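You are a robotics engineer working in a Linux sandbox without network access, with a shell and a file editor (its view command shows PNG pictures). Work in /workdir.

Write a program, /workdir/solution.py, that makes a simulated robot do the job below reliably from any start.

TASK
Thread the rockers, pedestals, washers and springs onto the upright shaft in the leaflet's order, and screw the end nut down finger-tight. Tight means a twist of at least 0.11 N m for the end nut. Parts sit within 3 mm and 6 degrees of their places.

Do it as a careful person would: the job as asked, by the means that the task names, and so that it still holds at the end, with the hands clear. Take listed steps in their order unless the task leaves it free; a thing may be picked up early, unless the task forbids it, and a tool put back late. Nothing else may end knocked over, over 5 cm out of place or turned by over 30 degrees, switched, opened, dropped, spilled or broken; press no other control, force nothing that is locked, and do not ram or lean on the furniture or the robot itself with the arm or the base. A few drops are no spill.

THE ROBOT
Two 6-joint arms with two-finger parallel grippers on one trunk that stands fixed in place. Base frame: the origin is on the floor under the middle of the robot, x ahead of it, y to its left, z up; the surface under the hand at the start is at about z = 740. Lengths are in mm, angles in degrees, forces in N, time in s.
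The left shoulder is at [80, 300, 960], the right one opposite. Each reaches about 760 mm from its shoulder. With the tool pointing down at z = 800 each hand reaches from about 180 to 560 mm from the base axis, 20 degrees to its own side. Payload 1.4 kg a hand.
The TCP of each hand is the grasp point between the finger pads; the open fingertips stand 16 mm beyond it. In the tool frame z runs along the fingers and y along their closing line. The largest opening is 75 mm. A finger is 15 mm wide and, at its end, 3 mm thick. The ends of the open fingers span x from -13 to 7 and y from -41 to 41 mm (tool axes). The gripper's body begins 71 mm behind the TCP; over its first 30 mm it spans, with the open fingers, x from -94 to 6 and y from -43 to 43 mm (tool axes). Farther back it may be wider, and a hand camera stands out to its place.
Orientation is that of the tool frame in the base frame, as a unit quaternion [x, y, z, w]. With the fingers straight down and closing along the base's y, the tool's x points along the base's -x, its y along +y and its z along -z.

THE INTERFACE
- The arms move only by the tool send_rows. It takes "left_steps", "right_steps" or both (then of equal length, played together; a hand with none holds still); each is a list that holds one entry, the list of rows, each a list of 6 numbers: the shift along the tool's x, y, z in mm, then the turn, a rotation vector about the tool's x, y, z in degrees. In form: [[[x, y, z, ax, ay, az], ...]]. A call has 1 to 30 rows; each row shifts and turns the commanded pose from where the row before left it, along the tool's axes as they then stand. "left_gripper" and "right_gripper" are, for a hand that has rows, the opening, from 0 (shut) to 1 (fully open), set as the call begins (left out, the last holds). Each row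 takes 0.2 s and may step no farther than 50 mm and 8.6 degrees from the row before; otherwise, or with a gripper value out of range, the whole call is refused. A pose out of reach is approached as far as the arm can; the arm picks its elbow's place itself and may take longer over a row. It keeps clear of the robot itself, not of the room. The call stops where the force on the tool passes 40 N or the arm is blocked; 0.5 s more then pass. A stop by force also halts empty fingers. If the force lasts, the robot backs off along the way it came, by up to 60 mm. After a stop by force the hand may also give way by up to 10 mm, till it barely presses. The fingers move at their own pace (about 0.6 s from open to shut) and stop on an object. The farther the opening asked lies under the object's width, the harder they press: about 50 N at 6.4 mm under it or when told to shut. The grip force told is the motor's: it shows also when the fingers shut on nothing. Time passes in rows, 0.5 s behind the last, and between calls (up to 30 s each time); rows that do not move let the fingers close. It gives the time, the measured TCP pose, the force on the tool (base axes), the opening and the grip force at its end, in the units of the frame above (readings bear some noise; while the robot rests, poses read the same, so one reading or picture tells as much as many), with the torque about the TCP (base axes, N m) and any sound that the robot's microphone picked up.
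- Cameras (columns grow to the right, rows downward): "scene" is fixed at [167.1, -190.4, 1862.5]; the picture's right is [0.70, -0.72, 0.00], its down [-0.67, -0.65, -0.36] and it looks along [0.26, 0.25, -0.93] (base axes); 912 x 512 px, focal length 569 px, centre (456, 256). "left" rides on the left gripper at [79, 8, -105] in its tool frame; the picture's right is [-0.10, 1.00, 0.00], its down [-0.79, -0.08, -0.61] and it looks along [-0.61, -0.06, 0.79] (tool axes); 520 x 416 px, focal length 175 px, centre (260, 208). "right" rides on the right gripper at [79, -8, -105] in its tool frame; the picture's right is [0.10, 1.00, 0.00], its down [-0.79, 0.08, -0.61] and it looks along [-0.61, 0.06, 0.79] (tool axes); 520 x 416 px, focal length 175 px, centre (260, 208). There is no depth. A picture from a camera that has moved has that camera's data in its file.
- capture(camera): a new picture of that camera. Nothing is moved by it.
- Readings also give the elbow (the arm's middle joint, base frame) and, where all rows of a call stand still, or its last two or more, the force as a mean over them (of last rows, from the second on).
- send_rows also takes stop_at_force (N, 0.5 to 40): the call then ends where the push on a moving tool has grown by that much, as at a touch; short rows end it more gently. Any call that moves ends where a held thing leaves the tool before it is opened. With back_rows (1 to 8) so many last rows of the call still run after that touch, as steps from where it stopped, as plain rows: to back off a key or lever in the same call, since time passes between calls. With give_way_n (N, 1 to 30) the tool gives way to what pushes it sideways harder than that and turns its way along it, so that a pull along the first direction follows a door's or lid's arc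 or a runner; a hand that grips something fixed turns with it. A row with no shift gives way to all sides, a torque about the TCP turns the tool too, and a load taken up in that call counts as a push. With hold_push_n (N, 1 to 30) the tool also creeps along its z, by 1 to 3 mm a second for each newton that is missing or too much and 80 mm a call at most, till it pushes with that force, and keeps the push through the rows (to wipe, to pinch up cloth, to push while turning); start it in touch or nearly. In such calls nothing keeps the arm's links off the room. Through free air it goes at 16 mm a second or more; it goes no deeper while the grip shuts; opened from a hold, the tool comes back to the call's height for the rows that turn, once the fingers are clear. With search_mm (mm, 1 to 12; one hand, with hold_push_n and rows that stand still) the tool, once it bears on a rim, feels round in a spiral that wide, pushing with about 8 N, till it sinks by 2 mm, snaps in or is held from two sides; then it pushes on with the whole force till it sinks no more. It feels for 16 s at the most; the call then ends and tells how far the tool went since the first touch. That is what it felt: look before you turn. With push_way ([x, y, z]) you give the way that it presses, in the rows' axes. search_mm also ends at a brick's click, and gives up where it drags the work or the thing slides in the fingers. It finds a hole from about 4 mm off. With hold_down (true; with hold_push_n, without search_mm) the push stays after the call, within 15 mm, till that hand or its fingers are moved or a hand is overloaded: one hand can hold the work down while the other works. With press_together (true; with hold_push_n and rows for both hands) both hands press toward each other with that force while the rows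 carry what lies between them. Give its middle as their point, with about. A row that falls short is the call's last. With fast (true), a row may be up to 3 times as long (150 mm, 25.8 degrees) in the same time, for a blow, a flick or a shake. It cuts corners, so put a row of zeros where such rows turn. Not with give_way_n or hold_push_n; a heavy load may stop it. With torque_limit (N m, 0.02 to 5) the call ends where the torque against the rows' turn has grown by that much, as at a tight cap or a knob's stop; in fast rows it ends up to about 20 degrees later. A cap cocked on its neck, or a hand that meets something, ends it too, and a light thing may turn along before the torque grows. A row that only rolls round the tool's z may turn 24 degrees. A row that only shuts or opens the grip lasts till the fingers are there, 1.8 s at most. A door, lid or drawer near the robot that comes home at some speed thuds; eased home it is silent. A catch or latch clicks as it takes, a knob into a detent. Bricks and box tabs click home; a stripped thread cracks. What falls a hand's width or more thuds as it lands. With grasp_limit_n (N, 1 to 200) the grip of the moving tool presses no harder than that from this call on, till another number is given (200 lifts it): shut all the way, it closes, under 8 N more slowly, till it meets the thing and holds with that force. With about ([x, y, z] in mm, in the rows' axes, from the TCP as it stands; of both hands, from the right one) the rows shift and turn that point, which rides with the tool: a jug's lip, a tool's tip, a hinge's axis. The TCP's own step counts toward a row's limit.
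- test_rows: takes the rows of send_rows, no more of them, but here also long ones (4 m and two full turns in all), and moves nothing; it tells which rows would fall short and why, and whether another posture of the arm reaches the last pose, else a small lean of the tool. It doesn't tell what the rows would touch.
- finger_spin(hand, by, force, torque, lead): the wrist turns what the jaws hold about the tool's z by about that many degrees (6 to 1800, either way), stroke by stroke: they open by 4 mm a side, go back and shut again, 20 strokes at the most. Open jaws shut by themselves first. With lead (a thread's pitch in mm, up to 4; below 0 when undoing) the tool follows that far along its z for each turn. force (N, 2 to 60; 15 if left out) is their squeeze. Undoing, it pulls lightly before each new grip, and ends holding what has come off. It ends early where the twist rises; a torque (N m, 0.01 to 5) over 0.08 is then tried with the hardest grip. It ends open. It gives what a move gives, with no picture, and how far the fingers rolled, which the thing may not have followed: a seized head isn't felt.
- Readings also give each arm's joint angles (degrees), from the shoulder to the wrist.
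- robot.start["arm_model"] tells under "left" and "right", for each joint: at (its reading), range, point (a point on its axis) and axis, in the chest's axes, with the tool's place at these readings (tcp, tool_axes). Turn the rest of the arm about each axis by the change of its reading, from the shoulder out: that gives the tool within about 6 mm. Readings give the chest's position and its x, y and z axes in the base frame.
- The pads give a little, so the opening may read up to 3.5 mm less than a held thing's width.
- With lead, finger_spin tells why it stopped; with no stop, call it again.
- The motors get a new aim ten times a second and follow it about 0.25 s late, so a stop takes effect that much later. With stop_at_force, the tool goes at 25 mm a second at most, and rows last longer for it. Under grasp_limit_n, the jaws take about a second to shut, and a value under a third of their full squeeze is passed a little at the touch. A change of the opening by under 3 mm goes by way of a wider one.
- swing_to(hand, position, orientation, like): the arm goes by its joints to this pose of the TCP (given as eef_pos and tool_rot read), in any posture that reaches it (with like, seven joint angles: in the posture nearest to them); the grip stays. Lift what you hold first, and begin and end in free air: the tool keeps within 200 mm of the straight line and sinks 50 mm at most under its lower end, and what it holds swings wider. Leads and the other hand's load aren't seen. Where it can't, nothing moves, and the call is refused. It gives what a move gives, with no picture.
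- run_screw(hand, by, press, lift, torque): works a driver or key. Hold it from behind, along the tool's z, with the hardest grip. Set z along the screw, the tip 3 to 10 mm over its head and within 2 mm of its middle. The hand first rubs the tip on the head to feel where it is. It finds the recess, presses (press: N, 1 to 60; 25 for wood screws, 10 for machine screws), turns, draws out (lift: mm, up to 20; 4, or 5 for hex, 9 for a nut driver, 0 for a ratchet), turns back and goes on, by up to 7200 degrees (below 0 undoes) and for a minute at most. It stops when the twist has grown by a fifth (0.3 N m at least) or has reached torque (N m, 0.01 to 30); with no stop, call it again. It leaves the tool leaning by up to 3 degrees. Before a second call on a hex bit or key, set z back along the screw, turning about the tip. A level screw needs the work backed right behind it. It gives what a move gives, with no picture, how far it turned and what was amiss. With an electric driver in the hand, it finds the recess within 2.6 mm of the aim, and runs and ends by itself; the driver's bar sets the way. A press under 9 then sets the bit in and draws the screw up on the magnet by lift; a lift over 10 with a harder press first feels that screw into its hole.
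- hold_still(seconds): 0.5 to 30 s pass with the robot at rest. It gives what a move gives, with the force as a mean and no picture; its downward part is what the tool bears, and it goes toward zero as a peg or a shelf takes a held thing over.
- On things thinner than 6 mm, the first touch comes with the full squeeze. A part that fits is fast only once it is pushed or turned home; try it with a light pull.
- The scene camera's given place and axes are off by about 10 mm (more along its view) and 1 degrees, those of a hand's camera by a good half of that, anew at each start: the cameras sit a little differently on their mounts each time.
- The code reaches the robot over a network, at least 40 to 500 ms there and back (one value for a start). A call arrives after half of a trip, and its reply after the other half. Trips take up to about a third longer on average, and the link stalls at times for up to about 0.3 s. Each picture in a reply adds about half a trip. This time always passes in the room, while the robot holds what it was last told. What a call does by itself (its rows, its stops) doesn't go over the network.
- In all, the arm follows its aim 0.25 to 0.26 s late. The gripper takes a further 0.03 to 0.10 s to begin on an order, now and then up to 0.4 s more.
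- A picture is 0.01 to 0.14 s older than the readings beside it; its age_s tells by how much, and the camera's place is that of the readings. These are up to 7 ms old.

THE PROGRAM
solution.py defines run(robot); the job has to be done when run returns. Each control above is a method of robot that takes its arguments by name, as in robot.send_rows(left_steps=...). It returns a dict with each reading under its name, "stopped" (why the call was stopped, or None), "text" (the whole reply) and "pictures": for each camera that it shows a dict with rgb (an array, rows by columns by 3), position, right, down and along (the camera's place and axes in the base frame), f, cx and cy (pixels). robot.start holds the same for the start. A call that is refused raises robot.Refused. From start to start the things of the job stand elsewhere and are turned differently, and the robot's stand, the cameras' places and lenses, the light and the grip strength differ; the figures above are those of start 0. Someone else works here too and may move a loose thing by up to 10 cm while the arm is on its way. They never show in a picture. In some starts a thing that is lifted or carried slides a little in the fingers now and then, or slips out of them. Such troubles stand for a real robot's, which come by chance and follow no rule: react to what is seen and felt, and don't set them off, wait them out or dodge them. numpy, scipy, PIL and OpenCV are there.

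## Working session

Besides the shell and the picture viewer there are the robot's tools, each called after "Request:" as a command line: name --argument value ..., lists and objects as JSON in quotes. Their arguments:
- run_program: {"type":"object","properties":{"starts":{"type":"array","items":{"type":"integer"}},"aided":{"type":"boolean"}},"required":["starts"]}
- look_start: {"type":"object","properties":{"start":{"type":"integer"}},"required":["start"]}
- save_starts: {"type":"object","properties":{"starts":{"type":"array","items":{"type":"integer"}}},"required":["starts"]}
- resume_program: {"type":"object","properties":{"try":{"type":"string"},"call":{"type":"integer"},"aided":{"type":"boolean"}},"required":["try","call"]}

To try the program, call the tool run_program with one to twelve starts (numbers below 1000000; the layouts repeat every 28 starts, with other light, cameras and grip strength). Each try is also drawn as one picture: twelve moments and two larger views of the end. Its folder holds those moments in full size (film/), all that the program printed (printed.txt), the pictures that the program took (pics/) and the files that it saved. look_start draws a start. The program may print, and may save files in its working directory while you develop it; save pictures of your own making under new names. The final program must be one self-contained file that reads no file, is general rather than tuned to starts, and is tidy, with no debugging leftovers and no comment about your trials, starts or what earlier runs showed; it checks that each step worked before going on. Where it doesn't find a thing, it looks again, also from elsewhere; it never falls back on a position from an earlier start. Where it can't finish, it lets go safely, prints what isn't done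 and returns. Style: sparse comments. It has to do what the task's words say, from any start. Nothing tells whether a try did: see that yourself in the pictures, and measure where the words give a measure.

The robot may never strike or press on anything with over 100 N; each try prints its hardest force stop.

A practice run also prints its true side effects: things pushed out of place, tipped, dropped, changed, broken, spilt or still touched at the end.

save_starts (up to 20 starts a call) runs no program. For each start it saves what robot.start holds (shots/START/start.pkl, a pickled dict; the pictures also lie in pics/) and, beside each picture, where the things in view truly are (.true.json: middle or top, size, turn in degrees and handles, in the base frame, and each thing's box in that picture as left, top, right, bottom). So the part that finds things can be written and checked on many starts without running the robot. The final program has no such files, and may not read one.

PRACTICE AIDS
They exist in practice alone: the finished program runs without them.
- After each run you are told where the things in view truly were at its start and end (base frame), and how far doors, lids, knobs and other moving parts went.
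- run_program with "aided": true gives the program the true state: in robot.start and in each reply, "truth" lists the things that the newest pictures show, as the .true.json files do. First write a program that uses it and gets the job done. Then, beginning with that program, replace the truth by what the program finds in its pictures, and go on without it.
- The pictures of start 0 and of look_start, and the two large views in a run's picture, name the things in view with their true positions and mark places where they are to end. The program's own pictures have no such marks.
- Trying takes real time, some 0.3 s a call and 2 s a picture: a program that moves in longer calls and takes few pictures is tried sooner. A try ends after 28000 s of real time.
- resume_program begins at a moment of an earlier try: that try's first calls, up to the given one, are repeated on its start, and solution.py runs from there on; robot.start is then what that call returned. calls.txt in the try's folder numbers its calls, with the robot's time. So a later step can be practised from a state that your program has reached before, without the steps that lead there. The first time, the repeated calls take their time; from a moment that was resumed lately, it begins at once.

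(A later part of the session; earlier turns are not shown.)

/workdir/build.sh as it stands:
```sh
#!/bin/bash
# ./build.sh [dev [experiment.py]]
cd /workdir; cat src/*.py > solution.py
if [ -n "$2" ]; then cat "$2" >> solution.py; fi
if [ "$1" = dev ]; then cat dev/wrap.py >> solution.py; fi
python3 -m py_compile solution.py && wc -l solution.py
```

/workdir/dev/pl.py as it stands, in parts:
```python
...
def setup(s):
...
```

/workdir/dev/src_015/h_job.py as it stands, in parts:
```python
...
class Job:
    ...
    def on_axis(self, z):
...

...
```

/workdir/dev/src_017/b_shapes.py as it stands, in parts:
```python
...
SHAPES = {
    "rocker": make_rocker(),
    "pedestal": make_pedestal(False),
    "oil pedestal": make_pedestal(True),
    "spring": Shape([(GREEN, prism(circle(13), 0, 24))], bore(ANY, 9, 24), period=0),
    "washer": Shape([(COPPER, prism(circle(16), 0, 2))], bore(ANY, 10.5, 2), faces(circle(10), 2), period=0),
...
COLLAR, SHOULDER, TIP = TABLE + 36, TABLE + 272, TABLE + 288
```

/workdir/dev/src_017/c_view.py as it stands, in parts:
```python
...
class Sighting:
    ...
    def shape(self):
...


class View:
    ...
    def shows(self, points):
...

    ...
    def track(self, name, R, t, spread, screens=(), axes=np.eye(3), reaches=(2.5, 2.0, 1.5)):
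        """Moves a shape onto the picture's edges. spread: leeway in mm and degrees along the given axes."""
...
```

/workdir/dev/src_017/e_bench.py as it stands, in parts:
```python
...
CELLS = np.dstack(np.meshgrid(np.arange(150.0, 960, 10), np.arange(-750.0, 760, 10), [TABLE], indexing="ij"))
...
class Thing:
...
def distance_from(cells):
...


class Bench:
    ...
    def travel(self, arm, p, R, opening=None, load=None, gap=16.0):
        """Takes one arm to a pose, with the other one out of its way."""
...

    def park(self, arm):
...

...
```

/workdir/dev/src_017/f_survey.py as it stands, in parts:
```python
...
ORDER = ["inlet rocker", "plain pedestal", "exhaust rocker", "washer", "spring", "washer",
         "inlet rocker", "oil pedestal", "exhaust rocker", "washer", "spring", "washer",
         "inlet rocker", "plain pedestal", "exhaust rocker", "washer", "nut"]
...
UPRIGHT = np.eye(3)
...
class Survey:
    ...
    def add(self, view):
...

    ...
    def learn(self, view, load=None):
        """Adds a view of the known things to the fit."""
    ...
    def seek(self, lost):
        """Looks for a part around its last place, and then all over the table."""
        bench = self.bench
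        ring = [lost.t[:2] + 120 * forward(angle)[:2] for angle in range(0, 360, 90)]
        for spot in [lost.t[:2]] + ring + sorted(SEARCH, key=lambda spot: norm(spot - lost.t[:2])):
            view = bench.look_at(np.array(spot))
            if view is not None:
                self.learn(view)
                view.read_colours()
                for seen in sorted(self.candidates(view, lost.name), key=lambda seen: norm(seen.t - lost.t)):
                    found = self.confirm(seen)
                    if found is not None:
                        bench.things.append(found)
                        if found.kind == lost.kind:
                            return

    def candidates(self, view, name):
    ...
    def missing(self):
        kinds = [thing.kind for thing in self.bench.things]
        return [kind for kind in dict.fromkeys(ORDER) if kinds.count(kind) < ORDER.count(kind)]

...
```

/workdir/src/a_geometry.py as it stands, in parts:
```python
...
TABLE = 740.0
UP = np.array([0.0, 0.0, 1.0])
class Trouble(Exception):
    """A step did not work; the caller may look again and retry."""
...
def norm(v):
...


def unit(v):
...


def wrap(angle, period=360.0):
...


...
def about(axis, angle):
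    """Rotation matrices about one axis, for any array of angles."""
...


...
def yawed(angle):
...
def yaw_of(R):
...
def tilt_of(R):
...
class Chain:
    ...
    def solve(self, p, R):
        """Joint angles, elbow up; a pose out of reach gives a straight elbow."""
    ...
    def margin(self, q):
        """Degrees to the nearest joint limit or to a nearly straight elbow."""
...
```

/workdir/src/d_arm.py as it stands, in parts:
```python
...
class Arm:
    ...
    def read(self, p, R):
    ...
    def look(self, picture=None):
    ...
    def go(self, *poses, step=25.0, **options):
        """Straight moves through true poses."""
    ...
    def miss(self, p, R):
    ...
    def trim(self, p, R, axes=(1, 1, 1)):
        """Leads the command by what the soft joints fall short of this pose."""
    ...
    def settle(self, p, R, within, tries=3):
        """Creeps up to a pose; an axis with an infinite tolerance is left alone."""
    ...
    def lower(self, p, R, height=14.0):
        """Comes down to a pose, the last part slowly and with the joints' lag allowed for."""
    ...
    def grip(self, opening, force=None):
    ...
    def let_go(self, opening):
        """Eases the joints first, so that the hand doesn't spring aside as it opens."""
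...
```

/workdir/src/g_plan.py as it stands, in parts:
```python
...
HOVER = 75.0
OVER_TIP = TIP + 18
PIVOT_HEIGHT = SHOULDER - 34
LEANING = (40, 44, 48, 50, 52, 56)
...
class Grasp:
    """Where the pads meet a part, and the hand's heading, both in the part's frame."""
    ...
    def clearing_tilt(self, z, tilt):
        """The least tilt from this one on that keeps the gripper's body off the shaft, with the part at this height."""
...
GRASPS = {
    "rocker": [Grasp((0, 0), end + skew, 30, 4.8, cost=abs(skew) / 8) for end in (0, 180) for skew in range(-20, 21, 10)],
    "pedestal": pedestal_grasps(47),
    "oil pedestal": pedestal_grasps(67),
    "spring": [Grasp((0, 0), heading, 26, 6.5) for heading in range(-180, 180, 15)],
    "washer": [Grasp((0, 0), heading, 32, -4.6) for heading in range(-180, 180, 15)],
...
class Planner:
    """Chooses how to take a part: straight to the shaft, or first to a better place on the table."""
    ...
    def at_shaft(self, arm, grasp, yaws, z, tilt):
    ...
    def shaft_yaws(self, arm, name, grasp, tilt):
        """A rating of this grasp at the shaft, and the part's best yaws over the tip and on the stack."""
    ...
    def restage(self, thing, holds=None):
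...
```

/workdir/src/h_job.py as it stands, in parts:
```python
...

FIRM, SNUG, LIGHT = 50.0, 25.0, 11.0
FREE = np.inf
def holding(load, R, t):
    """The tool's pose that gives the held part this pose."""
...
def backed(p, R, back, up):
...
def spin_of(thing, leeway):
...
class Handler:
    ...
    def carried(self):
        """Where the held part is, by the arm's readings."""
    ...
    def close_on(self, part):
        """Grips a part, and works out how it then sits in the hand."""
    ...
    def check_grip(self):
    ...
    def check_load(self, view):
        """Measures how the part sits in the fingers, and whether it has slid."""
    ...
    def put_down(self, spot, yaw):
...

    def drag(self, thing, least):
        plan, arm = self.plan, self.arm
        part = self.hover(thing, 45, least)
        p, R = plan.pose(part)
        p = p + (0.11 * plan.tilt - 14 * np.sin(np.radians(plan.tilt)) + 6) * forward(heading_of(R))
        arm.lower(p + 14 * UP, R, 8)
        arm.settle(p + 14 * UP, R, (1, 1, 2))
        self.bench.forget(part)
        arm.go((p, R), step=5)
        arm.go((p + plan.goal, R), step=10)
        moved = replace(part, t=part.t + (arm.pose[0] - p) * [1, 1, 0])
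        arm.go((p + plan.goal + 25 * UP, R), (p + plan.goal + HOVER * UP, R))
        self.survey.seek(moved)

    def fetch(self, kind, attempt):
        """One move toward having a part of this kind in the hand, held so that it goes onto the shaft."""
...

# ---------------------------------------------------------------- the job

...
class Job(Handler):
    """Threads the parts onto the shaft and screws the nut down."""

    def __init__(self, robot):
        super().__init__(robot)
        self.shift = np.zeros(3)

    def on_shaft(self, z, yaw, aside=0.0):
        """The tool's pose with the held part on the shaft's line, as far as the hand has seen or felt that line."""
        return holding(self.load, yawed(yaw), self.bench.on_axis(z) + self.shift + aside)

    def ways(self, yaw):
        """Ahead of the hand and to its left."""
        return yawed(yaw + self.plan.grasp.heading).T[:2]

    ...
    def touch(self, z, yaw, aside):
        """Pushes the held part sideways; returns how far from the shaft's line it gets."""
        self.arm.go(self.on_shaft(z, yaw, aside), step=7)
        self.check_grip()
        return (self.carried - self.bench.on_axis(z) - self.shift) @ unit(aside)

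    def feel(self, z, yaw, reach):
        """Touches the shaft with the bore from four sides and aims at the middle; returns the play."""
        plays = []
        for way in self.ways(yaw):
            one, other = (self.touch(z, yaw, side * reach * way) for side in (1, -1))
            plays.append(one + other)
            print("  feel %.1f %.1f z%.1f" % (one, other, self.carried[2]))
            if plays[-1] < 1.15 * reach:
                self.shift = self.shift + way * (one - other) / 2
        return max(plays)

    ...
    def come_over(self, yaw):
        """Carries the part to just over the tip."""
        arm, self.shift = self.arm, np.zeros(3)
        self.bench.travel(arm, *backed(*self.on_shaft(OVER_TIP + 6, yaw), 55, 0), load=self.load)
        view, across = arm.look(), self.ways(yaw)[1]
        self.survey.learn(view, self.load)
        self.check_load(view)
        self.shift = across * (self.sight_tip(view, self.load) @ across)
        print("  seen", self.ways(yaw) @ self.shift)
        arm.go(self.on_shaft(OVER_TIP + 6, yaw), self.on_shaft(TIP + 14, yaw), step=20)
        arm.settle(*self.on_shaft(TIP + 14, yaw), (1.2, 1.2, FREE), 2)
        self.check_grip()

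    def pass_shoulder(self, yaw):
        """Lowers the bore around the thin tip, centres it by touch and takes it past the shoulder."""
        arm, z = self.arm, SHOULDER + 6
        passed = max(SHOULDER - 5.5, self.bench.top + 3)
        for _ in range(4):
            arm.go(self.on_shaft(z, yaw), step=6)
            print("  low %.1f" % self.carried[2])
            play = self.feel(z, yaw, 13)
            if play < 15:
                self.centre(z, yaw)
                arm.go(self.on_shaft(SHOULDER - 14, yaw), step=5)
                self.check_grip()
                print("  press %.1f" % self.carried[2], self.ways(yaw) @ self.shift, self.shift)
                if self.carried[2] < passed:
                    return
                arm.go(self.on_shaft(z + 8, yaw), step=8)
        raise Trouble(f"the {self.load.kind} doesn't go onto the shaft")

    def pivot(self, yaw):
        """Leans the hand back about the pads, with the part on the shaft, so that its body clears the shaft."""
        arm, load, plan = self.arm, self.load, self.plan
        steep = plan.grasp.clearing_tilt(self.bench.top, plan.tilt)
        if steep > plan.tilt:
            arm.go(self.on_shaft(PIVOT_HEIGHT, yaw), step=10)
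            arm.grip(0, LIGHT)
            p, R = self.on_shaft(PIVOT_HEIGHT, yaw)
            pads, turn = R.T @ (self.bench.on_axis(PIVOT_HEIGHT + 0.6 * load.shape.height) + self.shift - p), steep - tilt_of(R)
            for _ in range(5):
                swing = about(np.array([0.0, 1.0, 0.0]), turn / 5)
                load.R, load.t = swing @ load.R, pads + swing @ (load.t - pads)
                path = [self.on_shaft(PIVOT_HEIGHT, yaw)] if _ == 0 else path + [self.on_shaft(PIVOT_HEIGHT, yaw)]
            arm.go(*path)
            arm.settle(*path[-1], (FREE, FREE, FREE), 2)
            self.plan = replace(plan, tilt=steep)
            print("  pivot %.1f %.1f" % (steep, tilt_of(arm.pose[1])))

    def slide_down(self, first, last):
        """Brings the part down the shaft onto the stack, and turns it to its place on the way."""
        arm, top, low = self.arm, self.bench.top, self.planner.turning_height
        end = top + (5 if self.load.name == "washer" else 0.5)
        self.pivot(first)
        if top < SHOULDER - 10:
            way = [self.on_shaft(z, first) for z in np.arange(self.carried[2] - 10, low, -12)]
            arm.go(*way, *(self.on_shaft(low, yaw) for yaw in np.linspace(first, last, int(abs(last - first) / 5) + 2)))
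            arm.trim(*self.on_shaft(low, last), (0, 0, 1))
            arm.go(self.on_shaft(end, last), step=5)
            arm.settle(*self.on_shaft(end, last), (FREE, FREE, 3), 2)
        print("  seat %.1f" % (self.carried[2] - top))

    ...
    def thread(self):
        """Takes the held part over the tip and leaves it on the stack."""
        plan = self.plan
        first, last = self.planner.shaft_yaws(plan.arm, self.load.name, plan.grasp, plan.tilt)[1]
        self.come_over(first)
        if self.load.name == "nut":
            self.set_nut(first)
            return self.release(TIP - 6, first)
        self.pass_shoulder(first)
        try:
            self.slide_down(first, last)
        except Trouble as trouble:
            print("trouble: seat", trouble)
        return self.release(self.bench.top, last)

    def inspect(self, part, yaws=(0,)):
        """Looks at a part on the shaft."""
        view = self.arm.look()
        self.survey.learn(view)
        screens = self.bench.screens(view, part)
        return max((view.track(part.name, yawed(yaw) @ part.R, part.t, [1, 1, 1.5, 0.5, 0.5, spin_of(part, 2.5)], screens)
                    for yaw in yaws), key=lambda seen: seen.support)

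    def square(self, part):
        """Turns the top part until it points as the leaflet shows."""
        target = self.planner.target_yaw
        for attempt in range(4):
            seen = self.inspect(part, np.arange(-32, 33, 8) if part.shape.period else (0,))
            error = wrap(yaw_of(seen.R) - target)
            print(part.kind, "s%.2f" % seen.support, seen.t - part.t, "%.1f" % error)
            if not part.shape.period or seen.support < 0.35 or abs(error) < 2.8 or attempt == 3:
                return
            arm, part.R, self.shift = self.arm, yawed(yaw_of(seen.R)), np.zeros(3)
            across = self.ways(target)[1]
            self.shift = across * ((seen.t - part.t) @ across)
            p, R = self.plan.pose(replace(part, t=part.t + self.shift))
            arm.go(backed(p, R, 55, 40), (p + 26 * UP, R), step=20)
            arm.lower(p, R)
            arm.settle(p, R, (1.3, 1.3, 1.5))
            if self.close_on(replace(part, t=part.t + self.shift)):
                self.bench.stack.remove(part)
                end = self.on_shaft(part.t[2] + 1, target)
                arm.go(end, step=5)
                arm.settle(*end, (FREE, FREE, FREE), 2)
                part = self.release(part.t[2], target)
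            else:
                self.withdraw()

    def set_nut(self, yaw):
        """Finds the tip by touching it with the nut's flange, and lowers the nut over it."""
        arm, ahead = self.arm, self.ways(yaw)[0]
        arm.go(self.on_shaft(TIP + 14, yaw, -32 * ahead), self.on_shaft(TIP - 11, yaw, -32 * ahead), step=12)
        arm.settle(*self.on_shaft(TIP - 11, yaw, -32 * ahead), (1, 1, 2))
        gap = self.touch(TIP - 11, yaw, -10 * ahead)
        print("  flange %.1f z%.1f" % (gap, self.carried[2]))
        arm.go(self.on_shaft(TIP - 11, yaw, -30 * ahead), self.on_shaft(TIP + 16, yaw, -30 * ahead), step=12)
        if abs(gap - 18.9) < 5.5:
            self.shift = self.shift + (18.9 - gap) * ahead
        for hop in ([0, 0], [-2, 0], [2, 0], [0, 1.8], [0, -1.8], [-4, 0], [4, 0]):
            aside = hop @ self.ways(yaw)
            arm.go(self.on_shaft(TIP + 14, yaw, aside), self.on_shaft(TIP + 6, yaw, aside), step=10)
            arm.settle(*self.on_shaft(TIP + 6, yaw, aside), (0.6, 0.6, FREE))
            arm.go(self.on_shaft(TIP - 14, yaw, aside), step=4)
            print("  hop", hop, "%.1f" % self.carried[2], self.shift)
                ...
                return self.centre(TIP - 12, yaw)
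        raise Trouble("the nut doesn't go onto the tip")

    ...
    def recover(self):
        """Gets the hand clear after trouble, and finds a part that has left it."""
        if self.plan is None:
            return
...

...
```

```bash
cd /workdir; cp -r src dev/src_018; python3 - <<'EOF'
import re
s = open('src/h_job.py').read()
head = s[:s.index('# ---------------------------------------------------------------- the job')]
head = head.replace('FIRM, SNUG, LIGHT = 50.0, 25.0, 11.0', 'FIRM, SNUG, LIGHT = 50.0, 30.0, 10.0')
head = head.replace('''    def drag(self, thing, least):''', '''    def set_aside(self):
        """Puts the held part on a free spot of the table."""
        plan = self.planner.restage(replace(self.load, R=UPRIGHT, t=np.r_[self.carried[:2], TABLE]), [self.plan])
        if plan is None:
            raise Trouble(f"no room to put the {self.load.kind} down")
        self.put_down(*plan.goal)

    def drag(self, thing, least):''')
open('src/h_handle.py', 'w').write(head.rstrip('\n') + '\n')
EOF
rm src/h_job.py
cat > src/i_nut.py <<'EOF'


# ---------------------------------------------------------------- screwing

class Spanner:
    """Turns the nut with the fingers from the side, one flat at a stroke."""
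    GRASP, TILT, ADVANCE = Grasp((0, 0), 0, 19, 7.0), 56, 0.22

    def __init__(self, planner, arm, nut, shift):
        self.bench, self.arm, self.nut, self.shift = planner.bench, arm, nut, shift
        middles = arm.side * np.arange(-70.0, 11, 5)
        rating = np.min([planner.at_shaft(arm, self.GRASP, middles + turn, TIP - 6, self.TILT) for turn in (-32, 32)], 0)
        self.start = middles[rating.argmax()] + 30
        self.heading = self.start - (self.start - yaw_of(nut.R)) % 60

    @property
    def height(self):
        """How far the nut still has to go."""
        return self.nut.t[2] - SHOULDER

    def rise(self, by):
        self.nut.t[2] = np.clip(self.nut.t[2] + by, SHOULDER, TIP - 3)

    def pose(self, down=0.0):
        return self.GRASP.pose(self.nut.t + self.shift - down * UP, self.heading, self.TILT)

    def swing(self, heading, down=0.0):
        path = []
        for self.heading in np.linspace(self.heading, heading, int(abs(self.heading - heading) / 8) + 2)[1:]:
            path.append(self.pose(down))
        self.arm.go(*path)

    def measure(self, gain):
        view = self.arm.look()
        seen = max((view.track("nut", yawed(self.heading), self.nut.t + self.shift + up * UP, [0.7, 0.7, 0.6, 0.5, 0.5, 3])
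                    for up in (-2.7, 0, 2.7)), key=lambda seen: seen.support)
        print("  nut s%.2f %.1f %.1f" % (seen.support, self.nut.t[2], seen.t[2]))
        if seen.support > 0.4:
            self.rise(gain * (seen.t[2] - self.nut.t[2]))

    def take(self, force):
        """Shuts the fingers on two flats: neither on the flange below them nor on the bare tip."""
        for _ in range(5):
            self.arm.settle(*self.pose(), (2, 2, 1.2))
            width = self.arm.grip(0, force)
            if 16.5 < width < 22.3:
                return True
            print("  take", width, self.arm.miss(*self.pose())[:3])
            self.arm.grip(36)
            self.rise(2.0 if width > 19 else -2.5)
            self.arm.go(self.pose())
        return False

    def stroke(self, step):
        """Turns on by a flat at most; true if the nut stays behind and forces the jaws apart."""
        arm, end = self.arm, self.start - 60
        widths, stuck = [arm.width], False
        while self.heading > end + 1 and not stuck:
            self.swing(max(self.heading - step, end), 4.0 * (self.height > 7))
            widths.append(arm.width)
            stuck = max(min(widths) + 1, 20) < arm.width < 22.6
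        print("  stroke", widths, "%.1f" % self.nut.t[2], arm.miss(*self.pose())[:3], stuck)
        arm.grip(36)
        self.nut.R = yawed(self.heading)
        self.rise(-self.ADVANCE)
        return stuck

    def run(self):
        """Runs the nut down lightly and tightens it; false if there is no nut to grip."""
        arm, firmly = self.arm, False
        self.bench.travel(arm, *backed(*self.pose(), 50, 26), 36)
        arm.go(backed(*self.pose(), 0, 26))
        arm.lower(*self.pose())
        for count in range(90):
            if count % 5 == 4:
                self.measure(0.35)
            if not self.take(SNUG if firmly else LIGHT):
                return False
            stuck = self.stroke(6 if firmly else 15 if self.height < 3.5 or count > 30 else 30)
            if stuck and firmly:
                self.measure(0.5)
                if self.height < 4:
                    return True
            firmly = stuck
            self.swing(self.start)
        raise Trouble("the nut doesn't run down")
EOF
cat > src/j_job.py <<'EOF'


# ---------------------------------------------------------------- the job

PAST_SHOULDER = SHOULDER - 5.5


class Job(Handler):
    """Threads the parts onto the shaft and screws the nut down."""

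    def __init__(self, robot):
        super().__init__(robot)
        self.failures = (Trouble, robot.Refused)
        self.shift = np.zeros(3)

    def on_shaft(self, z, yaw, aside=0.0):
        """The tool's pose with the held part on the shaft's line, as far as the hand has seen or felt that line."""
        return holding(self.load, yawed(yaw), self.bench.on_axis(z) + self.shift + aside)

    def ways(self, yaw):
        """Ahead of the hand and to its left."""
        return yawed(yaw + self.plan.grasp.heading).T[:2]

    @property
    def off_line(self):
        return (self.carried - self.bench.fixture.t - self.shift) * [1, 1, 0]

    def aim(self, yaw):
        """Corrects the part's place in the fingers, and the shaft's line sideways, by a picture."""
        bench, view, across = self.bench, self.arm.look(), self.ways(yaw)[1]
        self.survey.learn(view, self.load)
        self.check_load(view)
        fixture = bench.fixture
        seen = view.track("fixture", fixture.R, fixture.t, [3, 3, 2, 0.3, 0.3, 0.5], bench.screens(view, fixture, self.load))
        if seen.support > 0.4:
            tip = seen.t + (TIP - TABLE) * seen.R[:, 2]
            self.shift = self.shift + across * ((tip - fixture.t - self.shift) @ across)
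        print("  seen s%.2f" % seen.support, self.ways(yaw) @ self.shift)

    def touch(self, z, yaw, aside):
        """Pushes the held part sideways; returns how far from the shaft's line it gets."""
        self.arm.go(self.on_shaft(z, yaw, aside), step=7)
        self.check_grip()
        return self.off_line @ unit(aside)

    def feel(self, z, yaw, reach):
        """Touches the shaft with the bore from four sides and aims at the middle; returns the play."""
        plays = []
        for way in self.ways(yaw):
            one, other = (self.touch(z, yaw, side * reach * way) for side in (1, -1))
            plays.append(one + other)
            print("  feel %.1f %.1f z%.1f" % (one, other, self.carried[2]))
            if plays[-1] < 1.15 * reach:
                self.shift = self.shift + way * (one - other) / 2
        return max(plays)

    def centre(self, z, yaw, within=0.8, tries=3):
        self.arm.go(self.on_shaft(z, yaw), step=8)
        self.arm.settle(*self.on_shaft(z, yaw), (within, within, FREE), tries)
        self.check_grip()

    def press(self, z, yaw, passed):
        """Pushes the part down past a height. While it is blocked, it is drawn across the aim under that push."""
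        lead = -0.7 * self.ways(yaw)[0]
        for deeper in range(6):
            self.arm.go(self.on_shaft(z - 1.5 * deeper, yaw, lead), step=2 if deeper else 5)
            self.check_grip()
            print("  press %.1f" % self.carried[2], self.ways(yaw) @ self.off_line)
            if self.carried[2] < passed:
                return True
            lead = lead - 4 * unit(self.off_line)
        return False

    def come_over(self, yaw):
        """Carries the part to just over the tip."""
        self.shift = np.zeros(3)
        over = self.on_shaft(OVER_TIP + 6, yaw)
        self.bench.travel(self.arm, *backed(*over, 55, 0), load=self.load)
        self.check_grip()
        self.arm.go(over, step=20)
        self.aim(yaw)

    def pass_shoulder(self, yaw):
        """Lowers the bore around the thin tip, centres it by touch and takes it past the shoulder."""
        arm, z = self.arm, SHOULDER + 6
        passed = max(PAST_SHOULDER, self.bench.top + 3)
        self.centre(TIP + 14, yaw, 1.2, 2)
        for attempt in range(3):
            arm.go(self.on_shaft(z, yaw), step=6)
            print("  low %.1f" % self.carried[2])
            if self.carried[2] < passed:
                return
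            if self.feel(z, yaw, 13) < 15:
                self.centre(z, yaw)
                if self.press(SHOULDER - 14, yaw, passed + attempt * (passed > PAST_SHOULDER)):
                    return
                arm.go(self.on_shaft(z + 8, yaw), step=8)
        raise Trouble(f"the {self.load.kind} doesn't go onto the shaft")

    def pivot(self, yaw):
        """Leans the hand back about the pads, with the part on the shaft, so that its body clears the shaft."""
        arm, load, plan = self.arm, self.load, self.plan
        steep = plan.grasp.clearing_tilt(self.bench.top, plan.tilt)
        if steep <= plan.tilt:
            return
        path = [self.on_shaft(PIVOT_HEIGHT, yaw)]
        arm.go(*path, step=10)
        arm.grip(0, LIGHT)
        p, R = path.pop()
        pads = R.T @ (self.bench.on_axis(PIVOT_HEIGHT + 0.6 * load.shape.height) + self.shift - p)
        swing = about(np.array([0.0, 1.0, 0.0]), (steep - tilt_of(R)) / 5)
        for _ in range(5):
            load.R, load.t = swing @ load.R, pads + swing @ (load.t - pads)
            path.append(self.on_shaft(PIVOT_HEIGHT, yaw))
        arm.go(*path)
        arm.settle(*path[-1], (FREE, FREE, FREE), 2)
        self.plan = replace(plan, tilt=steep)

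    def slide_down(self, first, last):
        """Brings the part down the shaft onto the stack, and turns it to its place on the way."""
        arm, top, low = self.arm, self.bench.top, self.planner.turning_height
        end = top + (5 if self.load.name == "washer" else 0.5)
        self.pivot(first)
        if top < SHOULDER - 10:
            way = [self.on_shaft(z, first) for z in np.arange(self.carried[2] - 10, low, -12)]
            arm.go(*way, *(self.on_shaft(low, yaw) for yaw in np.linspace(first, last, int(abs(last - first) / 5) + 2)))
            arm.trim(*self.on_shaft(low, last), (0, 0, 1))
            arm.go(self.on_shaft(end, last), step=5)
            arm.settle(*self.on_shaft(end, last), (FREE, FREE, 3), 2)
        print("  seat %.1f" % (self.carried[2] - top))

    def set_nut(self, yaw):
        """Finds the tip by touching it with the nut's flange, and lowers the nut over it."""
        arm, ways = self.arm, self.ways(yaw)
        beside = self.on_shaft(TIP - 11, yaw, -32 * ways[0])
        arm.go(self.on_shaft(TIP + 18, yaw, -32 * ways[0]), beside, step=12)
        arm.settle(*beside, (1, 1, 2))
        nearer = 18.4 - self.touch(TIP - 11, yaw, -10 * ways[0])
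        print("  flange %.1f z%.1f" % (nearer, self.carried[2]))
        arm.go(beside, self.on_shaft(TIP + 18, yaw, -32 * ways[0]), step=12)
        line = self.shift + nearer * (abs(nearer) < 5.5) * ways[0]
        for hop in ([0, 0], [-1.5, 0], [1.5, 0], [0, 1.5], [0, -1.5], [-3, 0], [3, 0]):
            self.shift = line
            arm.go(self.on_shaft(TIP + 18, yaw), step=12)
            self.aim(yaw)
            self.shift = self.shift + hop @ ways
            self.centre(TIP + 7, yaw, 0.6)
            self.press(TIP - 14, yaw, TIP - 4.5)
            if self.feel(TIP - 14, yaw, 7) < 4.5 and self.carried[2] < TIP - 4:
                return self.centre(TIP - 12, yaw)
        raise Trouble("the nut doesn't go onto the tip")

    def release(self):
        """Leaves the held part on the shaft."""
        z = self.carried[2] if self.load.name == "nut" else self.bench.top
        self.bench.stack.append(replace(self.load, R=yawed(yaw_of(self.arm.pose[1] @ self.load.R)), t=self.bench.on_axis(z)))
        self.load = None
        self.arm.let_go(self.plan.grasp.opening + 8)
        self.withdraw()

    def withdraw(self):
        p, R = self.arm.pose
        self.arm.go((p + 12 * UP, R), (p + 26 * UP, R), backed(p, R, 55, 40), backed(p, R, 60, 80), step=20)

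    def thread(self):
        """Takes the held part over the tip and leaves it on the stack."""
        plan = self.plan
        first, last = self.planner.shaft_yaws(plan.arm, self.load.name, plan.grasp, plan.tilt)[1]
        self.come_over(first)
        if self.load.name == "nut":
            self.set_nut(first)
        else:
            self.pass_shoulder(first)
            self.slide_down(first, last)
        self.release()

    def inspect(self, part):
        """Looks at a part on the shaft."""
        view = self.arm.look()
        self.survey.learn(view)
        screens, turns = self.bench.screens(view, part), np.arange(-32, 33, 8) if part.shape.period else (0,)
        return max((view.track(part.name, yawed(turn) @ part.R, part.t, [1, 1, 1.5, 0.5, 0.5, spin_of(part, 2.5)], screens)
                    for turn in turns), key=lambda seen: seen.support)

    def square(self):
        """Turns the top part until it points as the leaflet shows."""
        arm, stack, target = self.arm, self.bench.stack, self.planner.target_yaw
        for attempt in range(4):
            part = stack[-1]
            seen = self.inspect(part)
            error = wrap(yaw_of(seen.R) - target)
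            print(part.kind, "s%.2f" % seen.support, seen.t - part.t, "%.1f" % error)
            if not part.shape.period or seen.support < 0.35:
                return
            part.R = yawed(yaw_of(seen.R))
            if abs(error) < 2.8 or attempt == 3:
                return
            across = self.ways(target)[1]
            self.shift = across * ((seen.t - part.t) @ across)
            there = replace(part, t=part.t + self.shift)
            p, R = self.plan.pose(there)
            arm.go(backed(p, R, 55, 40), (p + 26 * UP, R), step=20)
            arm.lower(p, R)
            arm.settle(p, R, (1.3, 1.3, 1.5))
            if self.close_on(there):
                stack.pop()
                end = self.on_shaft(part.t[2] + 1, target)
                arm.go(end, step=5)
                arm.settle(*end, (FREE, FREE, FREE), 2)
                self.release()
            else:
                self.withdraw()

    def screw(self):
        found = Spanner(self.planner, self.arm, self.bench.stack[-1], self.shift).run()
        self.arm.grip(45, 200)
        self.withdraw()
        if not found:
            self.survey.seek(self.bench.stack.pop())
            raise Trouble("the nut is not on the tip")

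    def recover(self, regrip):
        """Gets the hand clear after trouble, and finds a part that has left it."""
        bench, arm, load = self.bench, self.arm, self.load
        p, R = arm.pose
        near = norm((p - bench.fixture.t)[:2]) < 45
        if load is None:
            if near or p[2] < TABLE + 60:
                arm.let_go(max(arm.width, self.plan.grasp.opening))
                self.withdraw() if near else arm.go((p + HOVER * UP, R))
        elif norm(self.off_line) < 8 and self.carried[2] < PAST_SHOULDER and load.name != "nut":
            self.release()
        elif self.empty:
            self.load = None
            arm.grip(self.plan.grasp.opening)
            self.withdraw() if near else arm.go((p + max(TABLE + HOVER - p[2], 1) * UP, R))
            self.survey.seek(replace(load, t=np.r_[p[:2], TABLE]))
        else:
            arm.go((p + max((OVER_TIP + 8 if near else TABLE + HOVER) - self.carried[2], 1) * UP, R), step=8)
            if regrip:
                self.set_aside()

    def fit(self, kind):
        """Gets one more part onto the stack."""
        count = len(self.bench.stack)
        for attempt in range(12):
            try:
                if len(self.bench.stack) == count and self.load is None:
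                    self.fetch(kind, attempt)
                if self.load is not None:
                    self.thread()
                if len(self.bench.stack) > count:
                    return self.screw() if kind == "nut" else self.square()
            except self.failures as trouble:
                print("trouble:", str(trouble)[:120])
                if self.plan is not None:
                    with suppress(*self.failures):
                        self.recover(attempt % 3 == 2)
        raise Trouble(f"the {kind} is not in its place")

    def retire(self):
        """Puts down what is still held, and takes both hands away."""
        if self.load is not None:
            with suppress(*self.failures):
                self.set_aside()
        for arm in self.bench.arms:
            with suppress(*self.failures):
                self.bench.park(arm)

    def run(self):
        done = 0
        try:
            self.survey.run()
            print("missing", self.survey.missing())
            for kind in ORDER:
                self.fit(kind)
                done += 1
        except self.failures as trouble:
            print(f"Stopped: {trouble}. Not done: {', '.join(ORDER[done:])}.")
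        self.retire()
EOF
python3 - <<'EOF'
s = open('/workdir/src/f_survey.py').read()
s = s.replace('''                    if found is not None:
                        bench.things.append(found)
                        if found.kind == lost.kind:
                            return
''', '''                    if found is not None:
                        bench.things.append(found)
                if lost.kind not in self.missing():
                    return
''')
s = s.replace("kinds = [thing.kind for thing in self.bench.things]", "kinds = [thing.kind for thing in self.bench.things + self.bench.stack]")
open('/workdir/src/f_survey.py', 'w').write(s)
EOF
./build.sh dev; cat dev/pl.py
```

```text
1971 solution.py
exec(open('/workdir/dev/lib.py').read())
class Fake:
    def __init__(s, st): s.start = st
def setup(s):
    st = pickle.load(open(f'/workdir/shots/{s}/start.pkl', 'rb')); bench = Bench(Fake(st)); T = {}
    for f in glob.glob(f'/workdir/shots/{s}/pics/*.true.json'):
        for t in json.load(open(f))['things']: T[(t['name'], tuple(t['centre']))] = t
    for t in T.values():
        if t['name'] in CENTRE:
            R, p = truth_pose(t); bench.things.append(Thing(TNAME[t['name']], R if SHAPES[TNAME[t['name']]].period else UPRIGHT, p, kind=KIND[t['name']]))
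    W = np.array([x.t for x in bench.things if x.name == 'washer']); c = np.array([np.median(W[:, 0]), W[:, 1].min() + 104, TABLE])
    bench.fixture = Thing('fixture', UPRIGHT, c + [25, 255, 0], kind='fixture'); bench.things += [bench.fixture, Thing('rack', UPRIGHT, c, kind='rack')]
    wall = (CELLS[..., 0] > bench.fixture.t[0] + 245) & (CELLS[..., 1] > bench.fixture.t[1] - 50)
    bench.to_wall = distance_from(wall); bench.to_edge = distance_from(wall | (CELLS[..., 0] < bench.fixture.t[0] - 235) | (np.abs(CELLS[..., 1]) > 560))
    return bench
if __name__ == '__main__':
  for s in eval(sys.argv[1]):
    bench = setup(s); pl = Planner(bench); out = []; t0 = time.time()
    for kind in ORDER[:-1]:
        word = ''
        for k in range(5):
            cands = [x for x in bench.things if x.kind == kind]
            if not cands: word += '?'; th = None; break
            P = [(pl.direct(x), x) for x in cands]; P = [x for x in P if x[0] and (x[0].score > -18 or k)]
            if P: p, th = max(P, key=lambda x: x[0].score); word += '%s%.0f' % (p.arm.name[0].upper(), -p.score); break
            P = [(pl.restage(x), x) for x in cands]; P = [x for x in P if x[0]]
            if P: p, th = max(P, key=lambda x: x[0].score); th.t, th.R = p.goal[0], yawed(p.goal[1]); word += '%s%.0f>' % (p.arm.name[0], -p.score); continue
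            P = [(pl.drag(x), x) for x in cands]; P = [x for x in P if x[0]]
            if P: p, th = max(P, key=lambda x: x[0].score); th.t = th.t + p.goal; word += 'd%.0f>' % -p.score; continue
            word += 'FAIL'; th = cands[0]; break
        out.append(word); name = TNAME.get(kind, {'oil pedestal': 'oil pedestal'}.get(kind, kind))
        if th: bench.things.remove(th)
        bench.stack.append(Thing(name, yawed(-90), np.r_[bench.fixture.t[:2], bench.top]))
    print(s, ' '.join(out), 't%.0f' % (time.time() - t0), flush=True)
```

```bash
cd /workdir; export OMP_NUM_THREADS=1; (time python3 dev/pl.py "[3,7]") > /tmp/p1.txt 2>&1 & (python3 dev/pl.py "[17,27]") > /tmp/p2.txt 2>&1; wait; cat /tmp/p1.txt /tmp/p2.txt | cut -c1-400
```

```text
3 L4 R1 L4 R8 R1 R8 R4 d-17>d-21>d-11>d-11>d-11> L8 R8 L1 R8 l5>R5 r1>L1 d-24>d-24>d-24>d-24>d-24> R8 t15
7 R5 r0>R1 L4 R8 L1 R8 R3 r1>R1 L4 R8 L1 R8 l2>L1 FAIL L7 R8 t10

real	0m25.012s
user	0m24.326s
sys	0m0.374s
17 l3>L3 R3 L2 R8 L1 R8 l4>L2 FAIL L5 R8 L1 R8 d-24>r2>L2 r3>L1 l3>L2 R8 t15
27 L7 R1 L4 R8 R1 R8 L4 r10>L3 l6>R4 R8 L1 R8 L5 FAIL d-24>d-23>d-24>d-23>d-24> R8 t18
```

```bash
cd /workdir; ls shots/3/pics; python3 - <<'EOF'
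import cv2, glob, numpy as np
ims=[]
for s in (3,7,17,27):
    f=[x for x in glob.glob(f'/workdir/shots/{s}/pics/*scene.png')][0]
    im=cv2.imread(f)[20:400,200:720]
    im=cv2.resize(im,None,fx=1.4,fy=1.4,interpolation=cv2.INTER_CUBIC)
    cv2.putText(im,str(s),(5,25),0,.9,(0,255,255),2); ims.append(im)
cv2.imwrite('/tmp/a.png',np.vstack([np.hstack(ims[:2]),np.hstack(ims[2:])]))
EOF
python3 - <<'EOF'
exec(open('/workdir/dev/pl.py').read().split("if __name__")[0])
for s in (3,7,17,27):
    b=setup(s); print(s,'fixture',b.fixture.t[:2], [(x.kind[:7],x.t[:2].round().tolist(),round(yaw_of(x.R))) for x in b.things if x.t[0]>640])
EOF
```

```text
000_left.json
000_left.png
000_left.true.json
000_right.json
000_right.png
000_right.true.json
000_scene.json
000_scene.png
000_scene.true.json
3 fixture [570.   5.] [('exhaust', [713.0, 150.0], 88), ('oil ped', [728.0, -175.0], -176)]
7 fixture [470.  55.] [('plain p', [777.0, -182.0], -35)]
17 fixture [520. 105.] [('oil ped', [693.0, 8.0], -107)]
27 fixture [570.   5.] [('plain p', [671.0, -35.0], 95), ('spring', [725.0, -396.0], 0), ('oil ped', [696.0, -155.0], 122)]
```

View /tmp/a.png

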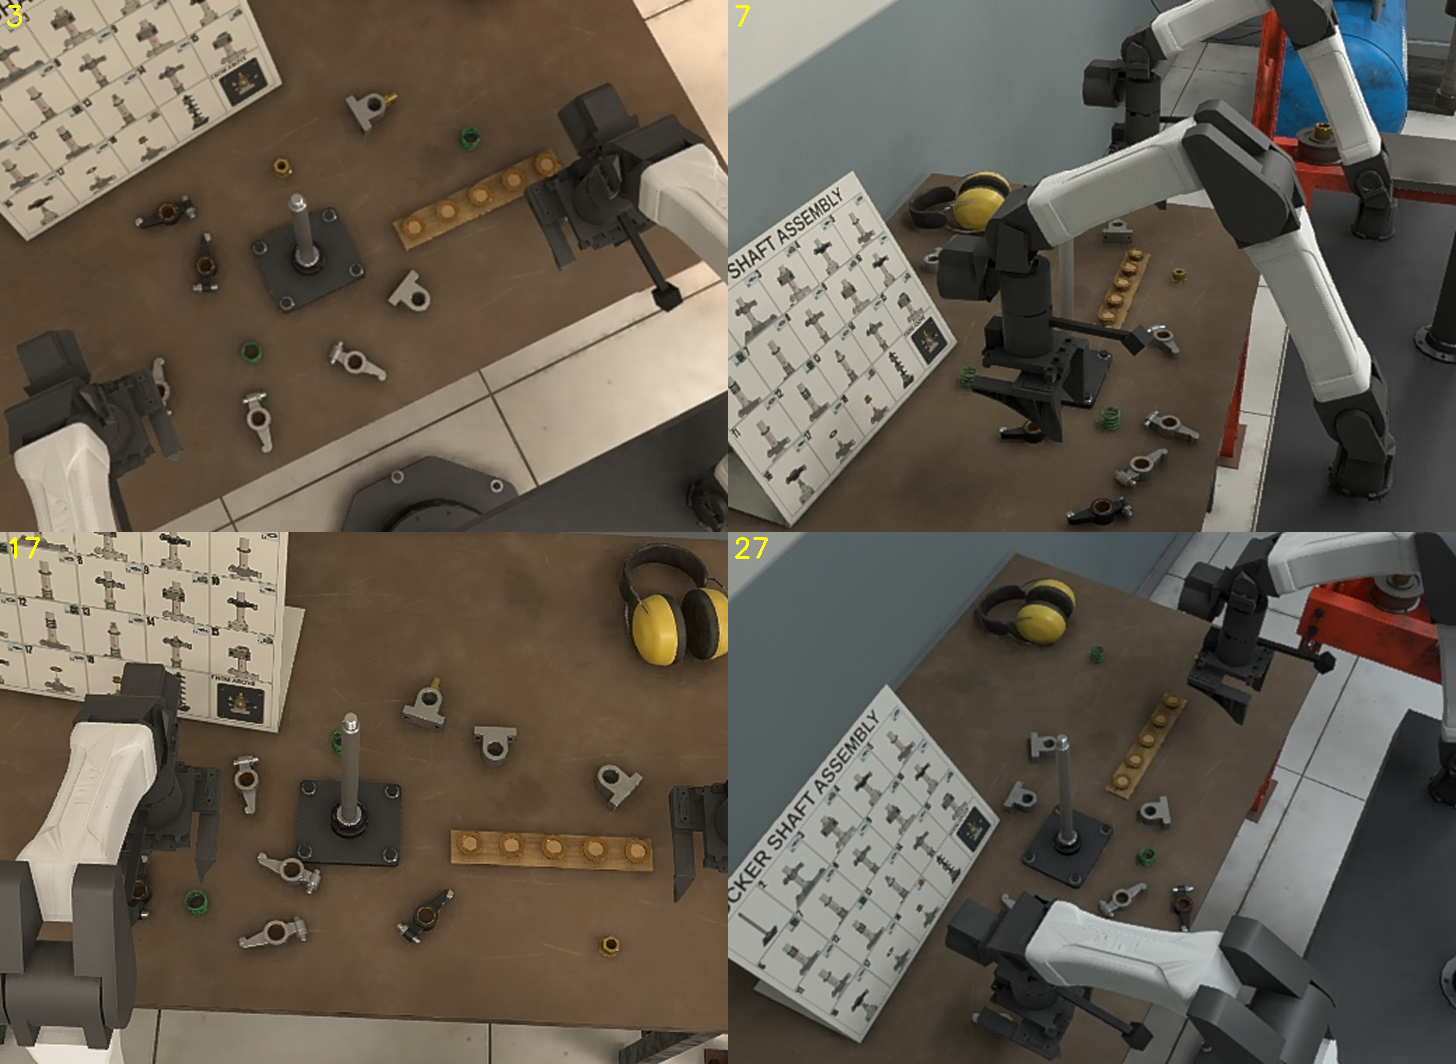

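```bash
cd /workdir; export OMP_NUM_THREADS=1; cat > /tmp/t1.py <<'EOF'
exec(open('/workdir/dev/pl.py').read().split("if __name__")[0])
b = setup(3); b.things = [b.fixture]; pl = Planner(b)
fx = set()
for s in range(28):
    fx.add(tuple(setup(s).fixture.t[:2].round()))
print(sorted(fx))
for f in sorted(fx):
  b.fixture.t[:2] = f; b.stack = []
  wall = (CELLS[..., 0] > f[0] + 245) & (CELLS[..., 1] > f[1] - 50); b.to_wall = distance_from(wall)
  out = []
  for kind in ORDER:
    name = kind.replace('plain ', '') if 'rocker' not in kind else 'rocker'
    gs = [g for g in GRASPS[name] if g.threads][: None if SHAPES[name].period == 360 else 1]
    res = [(pl.shaft_yaws(a, name, g, t)[0], a.name[0], g.heading, t) for a in b.arms for g in gs for t in LEANING]
    m = max(res); n = sum(r[0] > -np.inf for r in res)
    out.append('%s%.0f/%d' % (kind[0], m[0], n))
    b.stack.append(Thing(name, yawed(-90), np.r_[f, b.top]))
  print(f, ' '.join(out))
EOF
python3 /tmp/t1.py
```

```text
[(np.float64(470.0), np.float64(-45.0)), (np.float64(470.0), np.float64(5.0)), (np.float64(470.0), np.float64(55.0)), (np.float64(470.0), np.float64(105.0)), (np.float64(470.0), np.float64(155.0)), (np.float64(520.0), np.float64(-95.0)), (np.float64(520.0), np.float64(5.0)), (np.float64(520.0), np.float64(55.0)), (np.float64(520.0), np.float64(105.0)), (np.float64(570.0), np.float64(-45.0)), (np.float64(570.0), np.float64(5.0))]
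(np.float64(470.0), np.float64(-45.0)) i0/60 p0/8 e0/60 w0/12 s0/12 w0/12 i0/60 o0/8 e0/54 w0/12 s0/12 w0/12 i0/46 p0/12 e0/35 w0/12 n0/12
(np.float64(470.0), np.float64(5.0)) i0/60 p0/8 e0/60 w0/12 s0/12 w0/12 i0/60 o0/8 e0/60 w0/12 s0/12 w0/12 i0/47 p0/12 e0/39 w0/12 n0/12
(np.float64(470.0), np.float64(55.0)) i0/60 p0/8 e0/60 w0/12 s0/12 w0/12 i0/60 o0/8 e0/54 w0/12 s0/12 w0/12 i0/45 p0/12 e0/34 w0/12 n0/12
(np.float64(470.0), np.float64(105.0)) i0/50 p0/8 e0/50 w0/11 s0/10 w0/11 i0/44 o0/8 e0/40 w0/11 s0/10 w0/11 i0/37 p0/10 e0/27 w0/11 n0/10
(np.float64(470.0), np.float64(155.0)) i0/33 p0/8 e0/32 w0/8 s0/7 w0/8 i0/32 o0/8 e0/32 w0/8 s0/7 w0/8 i0/23 p0/6 e0/19 w0/8 n0/8
(np.float64(520.0), np.float64(-95.0)) i0/32 p0/8 e0/32 w0/9 s0/8 w0/9 i0/32 o0/8 e0/30 w0/9 s0/8 w0/9 i0/21 p0/8 e0/14 w0/9 n0/8
(np.float64(520.0), np.float64(5.0)) i0/43 p0/8 e0/43 w0/12 s0/11 w0/12 i0/43 o0/8 e0/43 w0/12 s0/11 w0/12 i0/29 p0/12 e0/19 w0/12 n0/11
(np.float64(520.0), np.float64(55.0)) i0/40 p0/8 e0/40 w0/10 s0/10 w0/10 i0/40 o0/8 e0/40 w0/10 s0/10 w0/10 i0/26 p0/11 e0/17 w0/10 n0/10
(np.float64(520.0), np.float64(105.0)) i0/32 p0/8 e0/32 w0/8 s0/7 w0/8 i0/30 o0/8 e0/24 w0/8 s0/7 w0/8 i0/20 p0/7 e0/13 w0/8 n0/8
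(np.float64(570.0), np.float64(-45.0)) i-1/15 p0/8 e-1/15 w0/7 s0/5 w0/7 i-1/15 o0/8 e-1/14 w0/7 s0/5 w0/7 i-1/7 p0/9 e-1/2 w0/7 n0/5
(np.float64(570.0), np.float64(5.0)) i-1/21 p0/8 e-1/21 w0/8 s0/7 w0/8 i-1/21 o0/8 e-1/21 w0/8 s0/7 w0/8 i-1/9 p0/10 e-1/2 w0/8 n0/7
```

```bash
cd /workdir; export OMP_NUM_THREADS=1; cat > /tmp/t1.py <<'EOF'
exec(open('/workdir/dev/pl.py').read().split("if __name__")[0])
b = setup(3); b.things = [b.fixture]; pl = Planner(b)
for f in [(570,5),(570,-45)]:
  b.fixture.t[:2] = f; b.stack = []
  wall = (CELLS[..., 0] > f[0] + 245) & (CELLS[..., 1] > f[1] - 50); b.to_wall = distance_from(wall)
  for k, kind in enumerate(ORDER):
    name = kind.replace('plain ', '') if 'rocker' not in kind else 'rocker'
    if k in (12, 14):
      for a in b.arms:
        for sk in (10, 20, 30, 40):
          g = Grasp((0,0), (0 + sk) if a.side > 0 else 180 - sk, 30, 4.8)
          print(f, k, a.name, sk, ['%.0f:%.0f' % (t, pl.shaft_yaws(a, name, g, t)[0]) for t in (30, 36, 40, 44, 48, 52, 56, 60)])
    b.stack.append(Thing(name, yawed(-90), np.r_[f, b.top]))
a = b.arms[1]; print(a.chain.range, a.chain.at)
for h in (50, 60, 70, 80):
  for t in (40, 48, 56):
    q = a.solve(*Grasp((0,0),0,30,4.8).pose(np.array([570,5,988.]), h, t)); print(h, t, q, a.margin(q))
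EOF
python3 /tmp/t1.py
```

```text
(570, 5) 12 left 10 ['30:-inf', '36:-inf', '40:-inf', '44:-inf', '48:-inf', '52:-inf', '56:-7', '60:-2']
(570, 5) 12 left 20 ['30:-inf', '36:-inf', '40:-inf', '44:-inf', '48:-15', '52:-3', '56:-1', '60:-0']
(570, 5) 12 left 30 ['30:-inf', '36:-inf', '40:-inf', '44:-inf', '48:-13', '52:-2', '56:0', '60:0']
(570, 5) 12 left 40 ['30:-inf', '36:-inf', '40:-inf', '44:-inf', '48:-12', '52:-0', '56:0', '60:0']
(570, 5) 12 right 10 ['30:-inf', '36:-inf', '40:-inf', '44:-inf', '48:-inf', '52:-inf', '56:-10', '60:-2']
(570, 5) 12 right 20 ['30:-inf', '36:-inf', '40:-inf', '44:-inf', '48:-inf', '52:-3', '56:-1', '60:-1']
(570, 5) 12 right 30 ['30:-inf', '36:-inf', '40:-inf', '44:-inf', '48:-inf', '52:-2', '56:0', '60:0']
(570, 5) 12 right 40 ['30:-inf', '36:-inf', '40:-inf', '44:-inf', '48:-inf', '52:-1', '56:0', '60:0']
(570, 5) 14 left 10 ['30:-inf', '36:-inf', '40:-inf', '44:-inf', '48:-inf', '52:-inf', '56:-inf', '60:-14']
(570, 5) 14 left 20 ['30:-inf', '36:-inf', '40:-inf', '44:-inf', '48:-inf', '52:-inf', '56:-1', '60:-0']
(570, 5) 14 left 30 ['30:-inf', '36:-inf', '40:-inf', '44:-inf', '48:-inf', '52:-2', '56:0', '60:0']
(570, 5) 14 left 40 ['30:-inf', '36:-inf', '40:-inf', '44:-inf', '48:-12', '52:-0', '56:0', '60:0']
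(570, 5) 14 right 10 ['30:-inf', '36:-inf', '40:-inf', '44:-inf', '48:-inf', '52:-inf', '56:-inf', '60:-inf']
(570, 5) 14 right 20 ['30:-inf', '36:-inf', '40:-inf', '44:-inf', '48:-inf', '52:-inf', '56:-2', '60:-1']
(570, 5) 14 right 30 ['30:-inf', '36:-inf', '40:-inf', '44:-inf', '48:-inf', '52:-2', '56:0', '60:0']
(570, 5) 14 right 40 ['30:-inf', '36:-inf', '40:-inf', '44:-inf', '48:-inf', '52:-1', '56:0', '60:0']
(570, -45) 12 left 10 ['30:-inf', '36:-inf', '40:-inf', '44:-inf', '48:-inf', '52:-inf', '56:-inf', '60:-6']
(570, -45) 12 left 20 ['30:-inf', '36:-inf', '40:-inf', '44:-inf', '48:-inf', '52:-inf', '56:-3', '60:-1']
(570, -45) 12 left 30 ['30:-inf', '36:-inf', '40:-inf', '44:-inf', '48:-inf', '52:-inf', '56:-2', '60:0']
(570, -45) 12 left 40 ['30:-inf', '36:-inf', '40:-inf', '44:-inf', '48:-inf', '52:-inf', '56:-1', '60:0']
(570, -45) 12 right 10 ['30:-inf', '36:-inf', '40:-inf', '44:-inf', '48:-inf', '52:-14', '56:-2', '60:-1']
(570, -45) 12 right 20 ['30:-inf', '36:-inf', '40:-inf', '44:-inf', '48:-4', '52:-2', '56:-1', '60:0']
(570, -45) 12 right 30 ['30:-inf', '36:-inf', '40:-inf', '44:-inf', '48:-2', '52:-1', '56:0', '60:0']
(570, -45) 12 right 40 ['30:-inf', '36:-inf', '40:-inf', '44:-inf', '48:-1', '52:0', '56:0', '60:0']
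(570, -45) 14 left 10 ['30:-inf', '36:-inf', '40:-inf', '44:-inf', '48:-inf', '52:-inf', '56:-inf', '60:-inf']
(570, -45) 14 left 20 ['30:-inf', '36:-inf', '40:-inf', '44:-inf', '48:-inf', '52:-inf', '56:-inf', '60:-1']
(570, -45) 14 left 30 ['30:-inf', '36:-inf', '40:-inf', '44:-inf', '48:-inf', '52:-inf', '56:-2', '60:0']
(570, -45) 14 left 40 ['30:-inf', '36:-inf', '40:-inf', '44:-inf', '48:-inf', '52:-inf', '56:-1', '60:0']
(570, -45) 14 right 10 ['30:-inf', '36:-inf', '40:-inf', '44:-inf', '48:-inf', '52:-inf', '56:-inf', '60:-7']
(570, -45) 14 right 20 ['30:-inf', '36:-inf', '40:-inf', '44:-inf', '48:-inf', '52:-6', '56:-1', '60:0']
(570, -45) 14 right 30 ['30:-inf', '36:-inf', '40:-inf', '44:-inf', '48:-2', '52:-1', '56:0', '60:0']
(570, -45) 14 right 40 ['30:-inf', '36:-inf', '40:-inf', '44:-inf', '48:-1', '52:0', '56:0', '60:0']
[[-148.  173.]
 [ -88.  118.]
 [   2.  175.]
 [ -88.   88.]
 [   2.  178.]
 [-118.  118.]] [-0.2 27.2 93.2 60.1 90.2 -0.2]
50 40 [ 28.1  60.2  13.8  68.2  76.1 -17.1] -10.234132209377663
50 48 [ 27.2  43.4  48.8  42.1  73.2 -15.7] 24.774264826862428
50 56 [ 26.2  35.   68.2  23.2  70.5 -13.8] 44.177464300592135
60 40 [ 26.8  60.5  13.8  70.7  69.4 -26.6] -10.234132209377663
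60 48 [ 25.4  48.5  39.2  49.9  65.1 -24.8] 15.160674195885171
60 56 [ 24.1  38.7  61.4  29.7  60.9 -22. ] 37.412496979068635
70 40 [ 25.6  60.9  13.8  74.4  63.3 -36.8] -10.234132209377663
70 48 [ 24.   61.3  13.8  67.3  57.7 -34.8] -10.234132209377663
70 56 [ 22.3  44.8  49.8  40.4  52.2 -31.5] 25.805438333284478
80 40 [ 24.7  61.4  13.8  79.3  58.1 -47.9] -10.234132209377663
80 48 [ 22.8  61.9  13.8  73.3  51.3 -46.1] -10.234132209377663
80 56 [ 21.   59.7  20.6  62.4  44.7 -43. ] -3.4137211078485166
```

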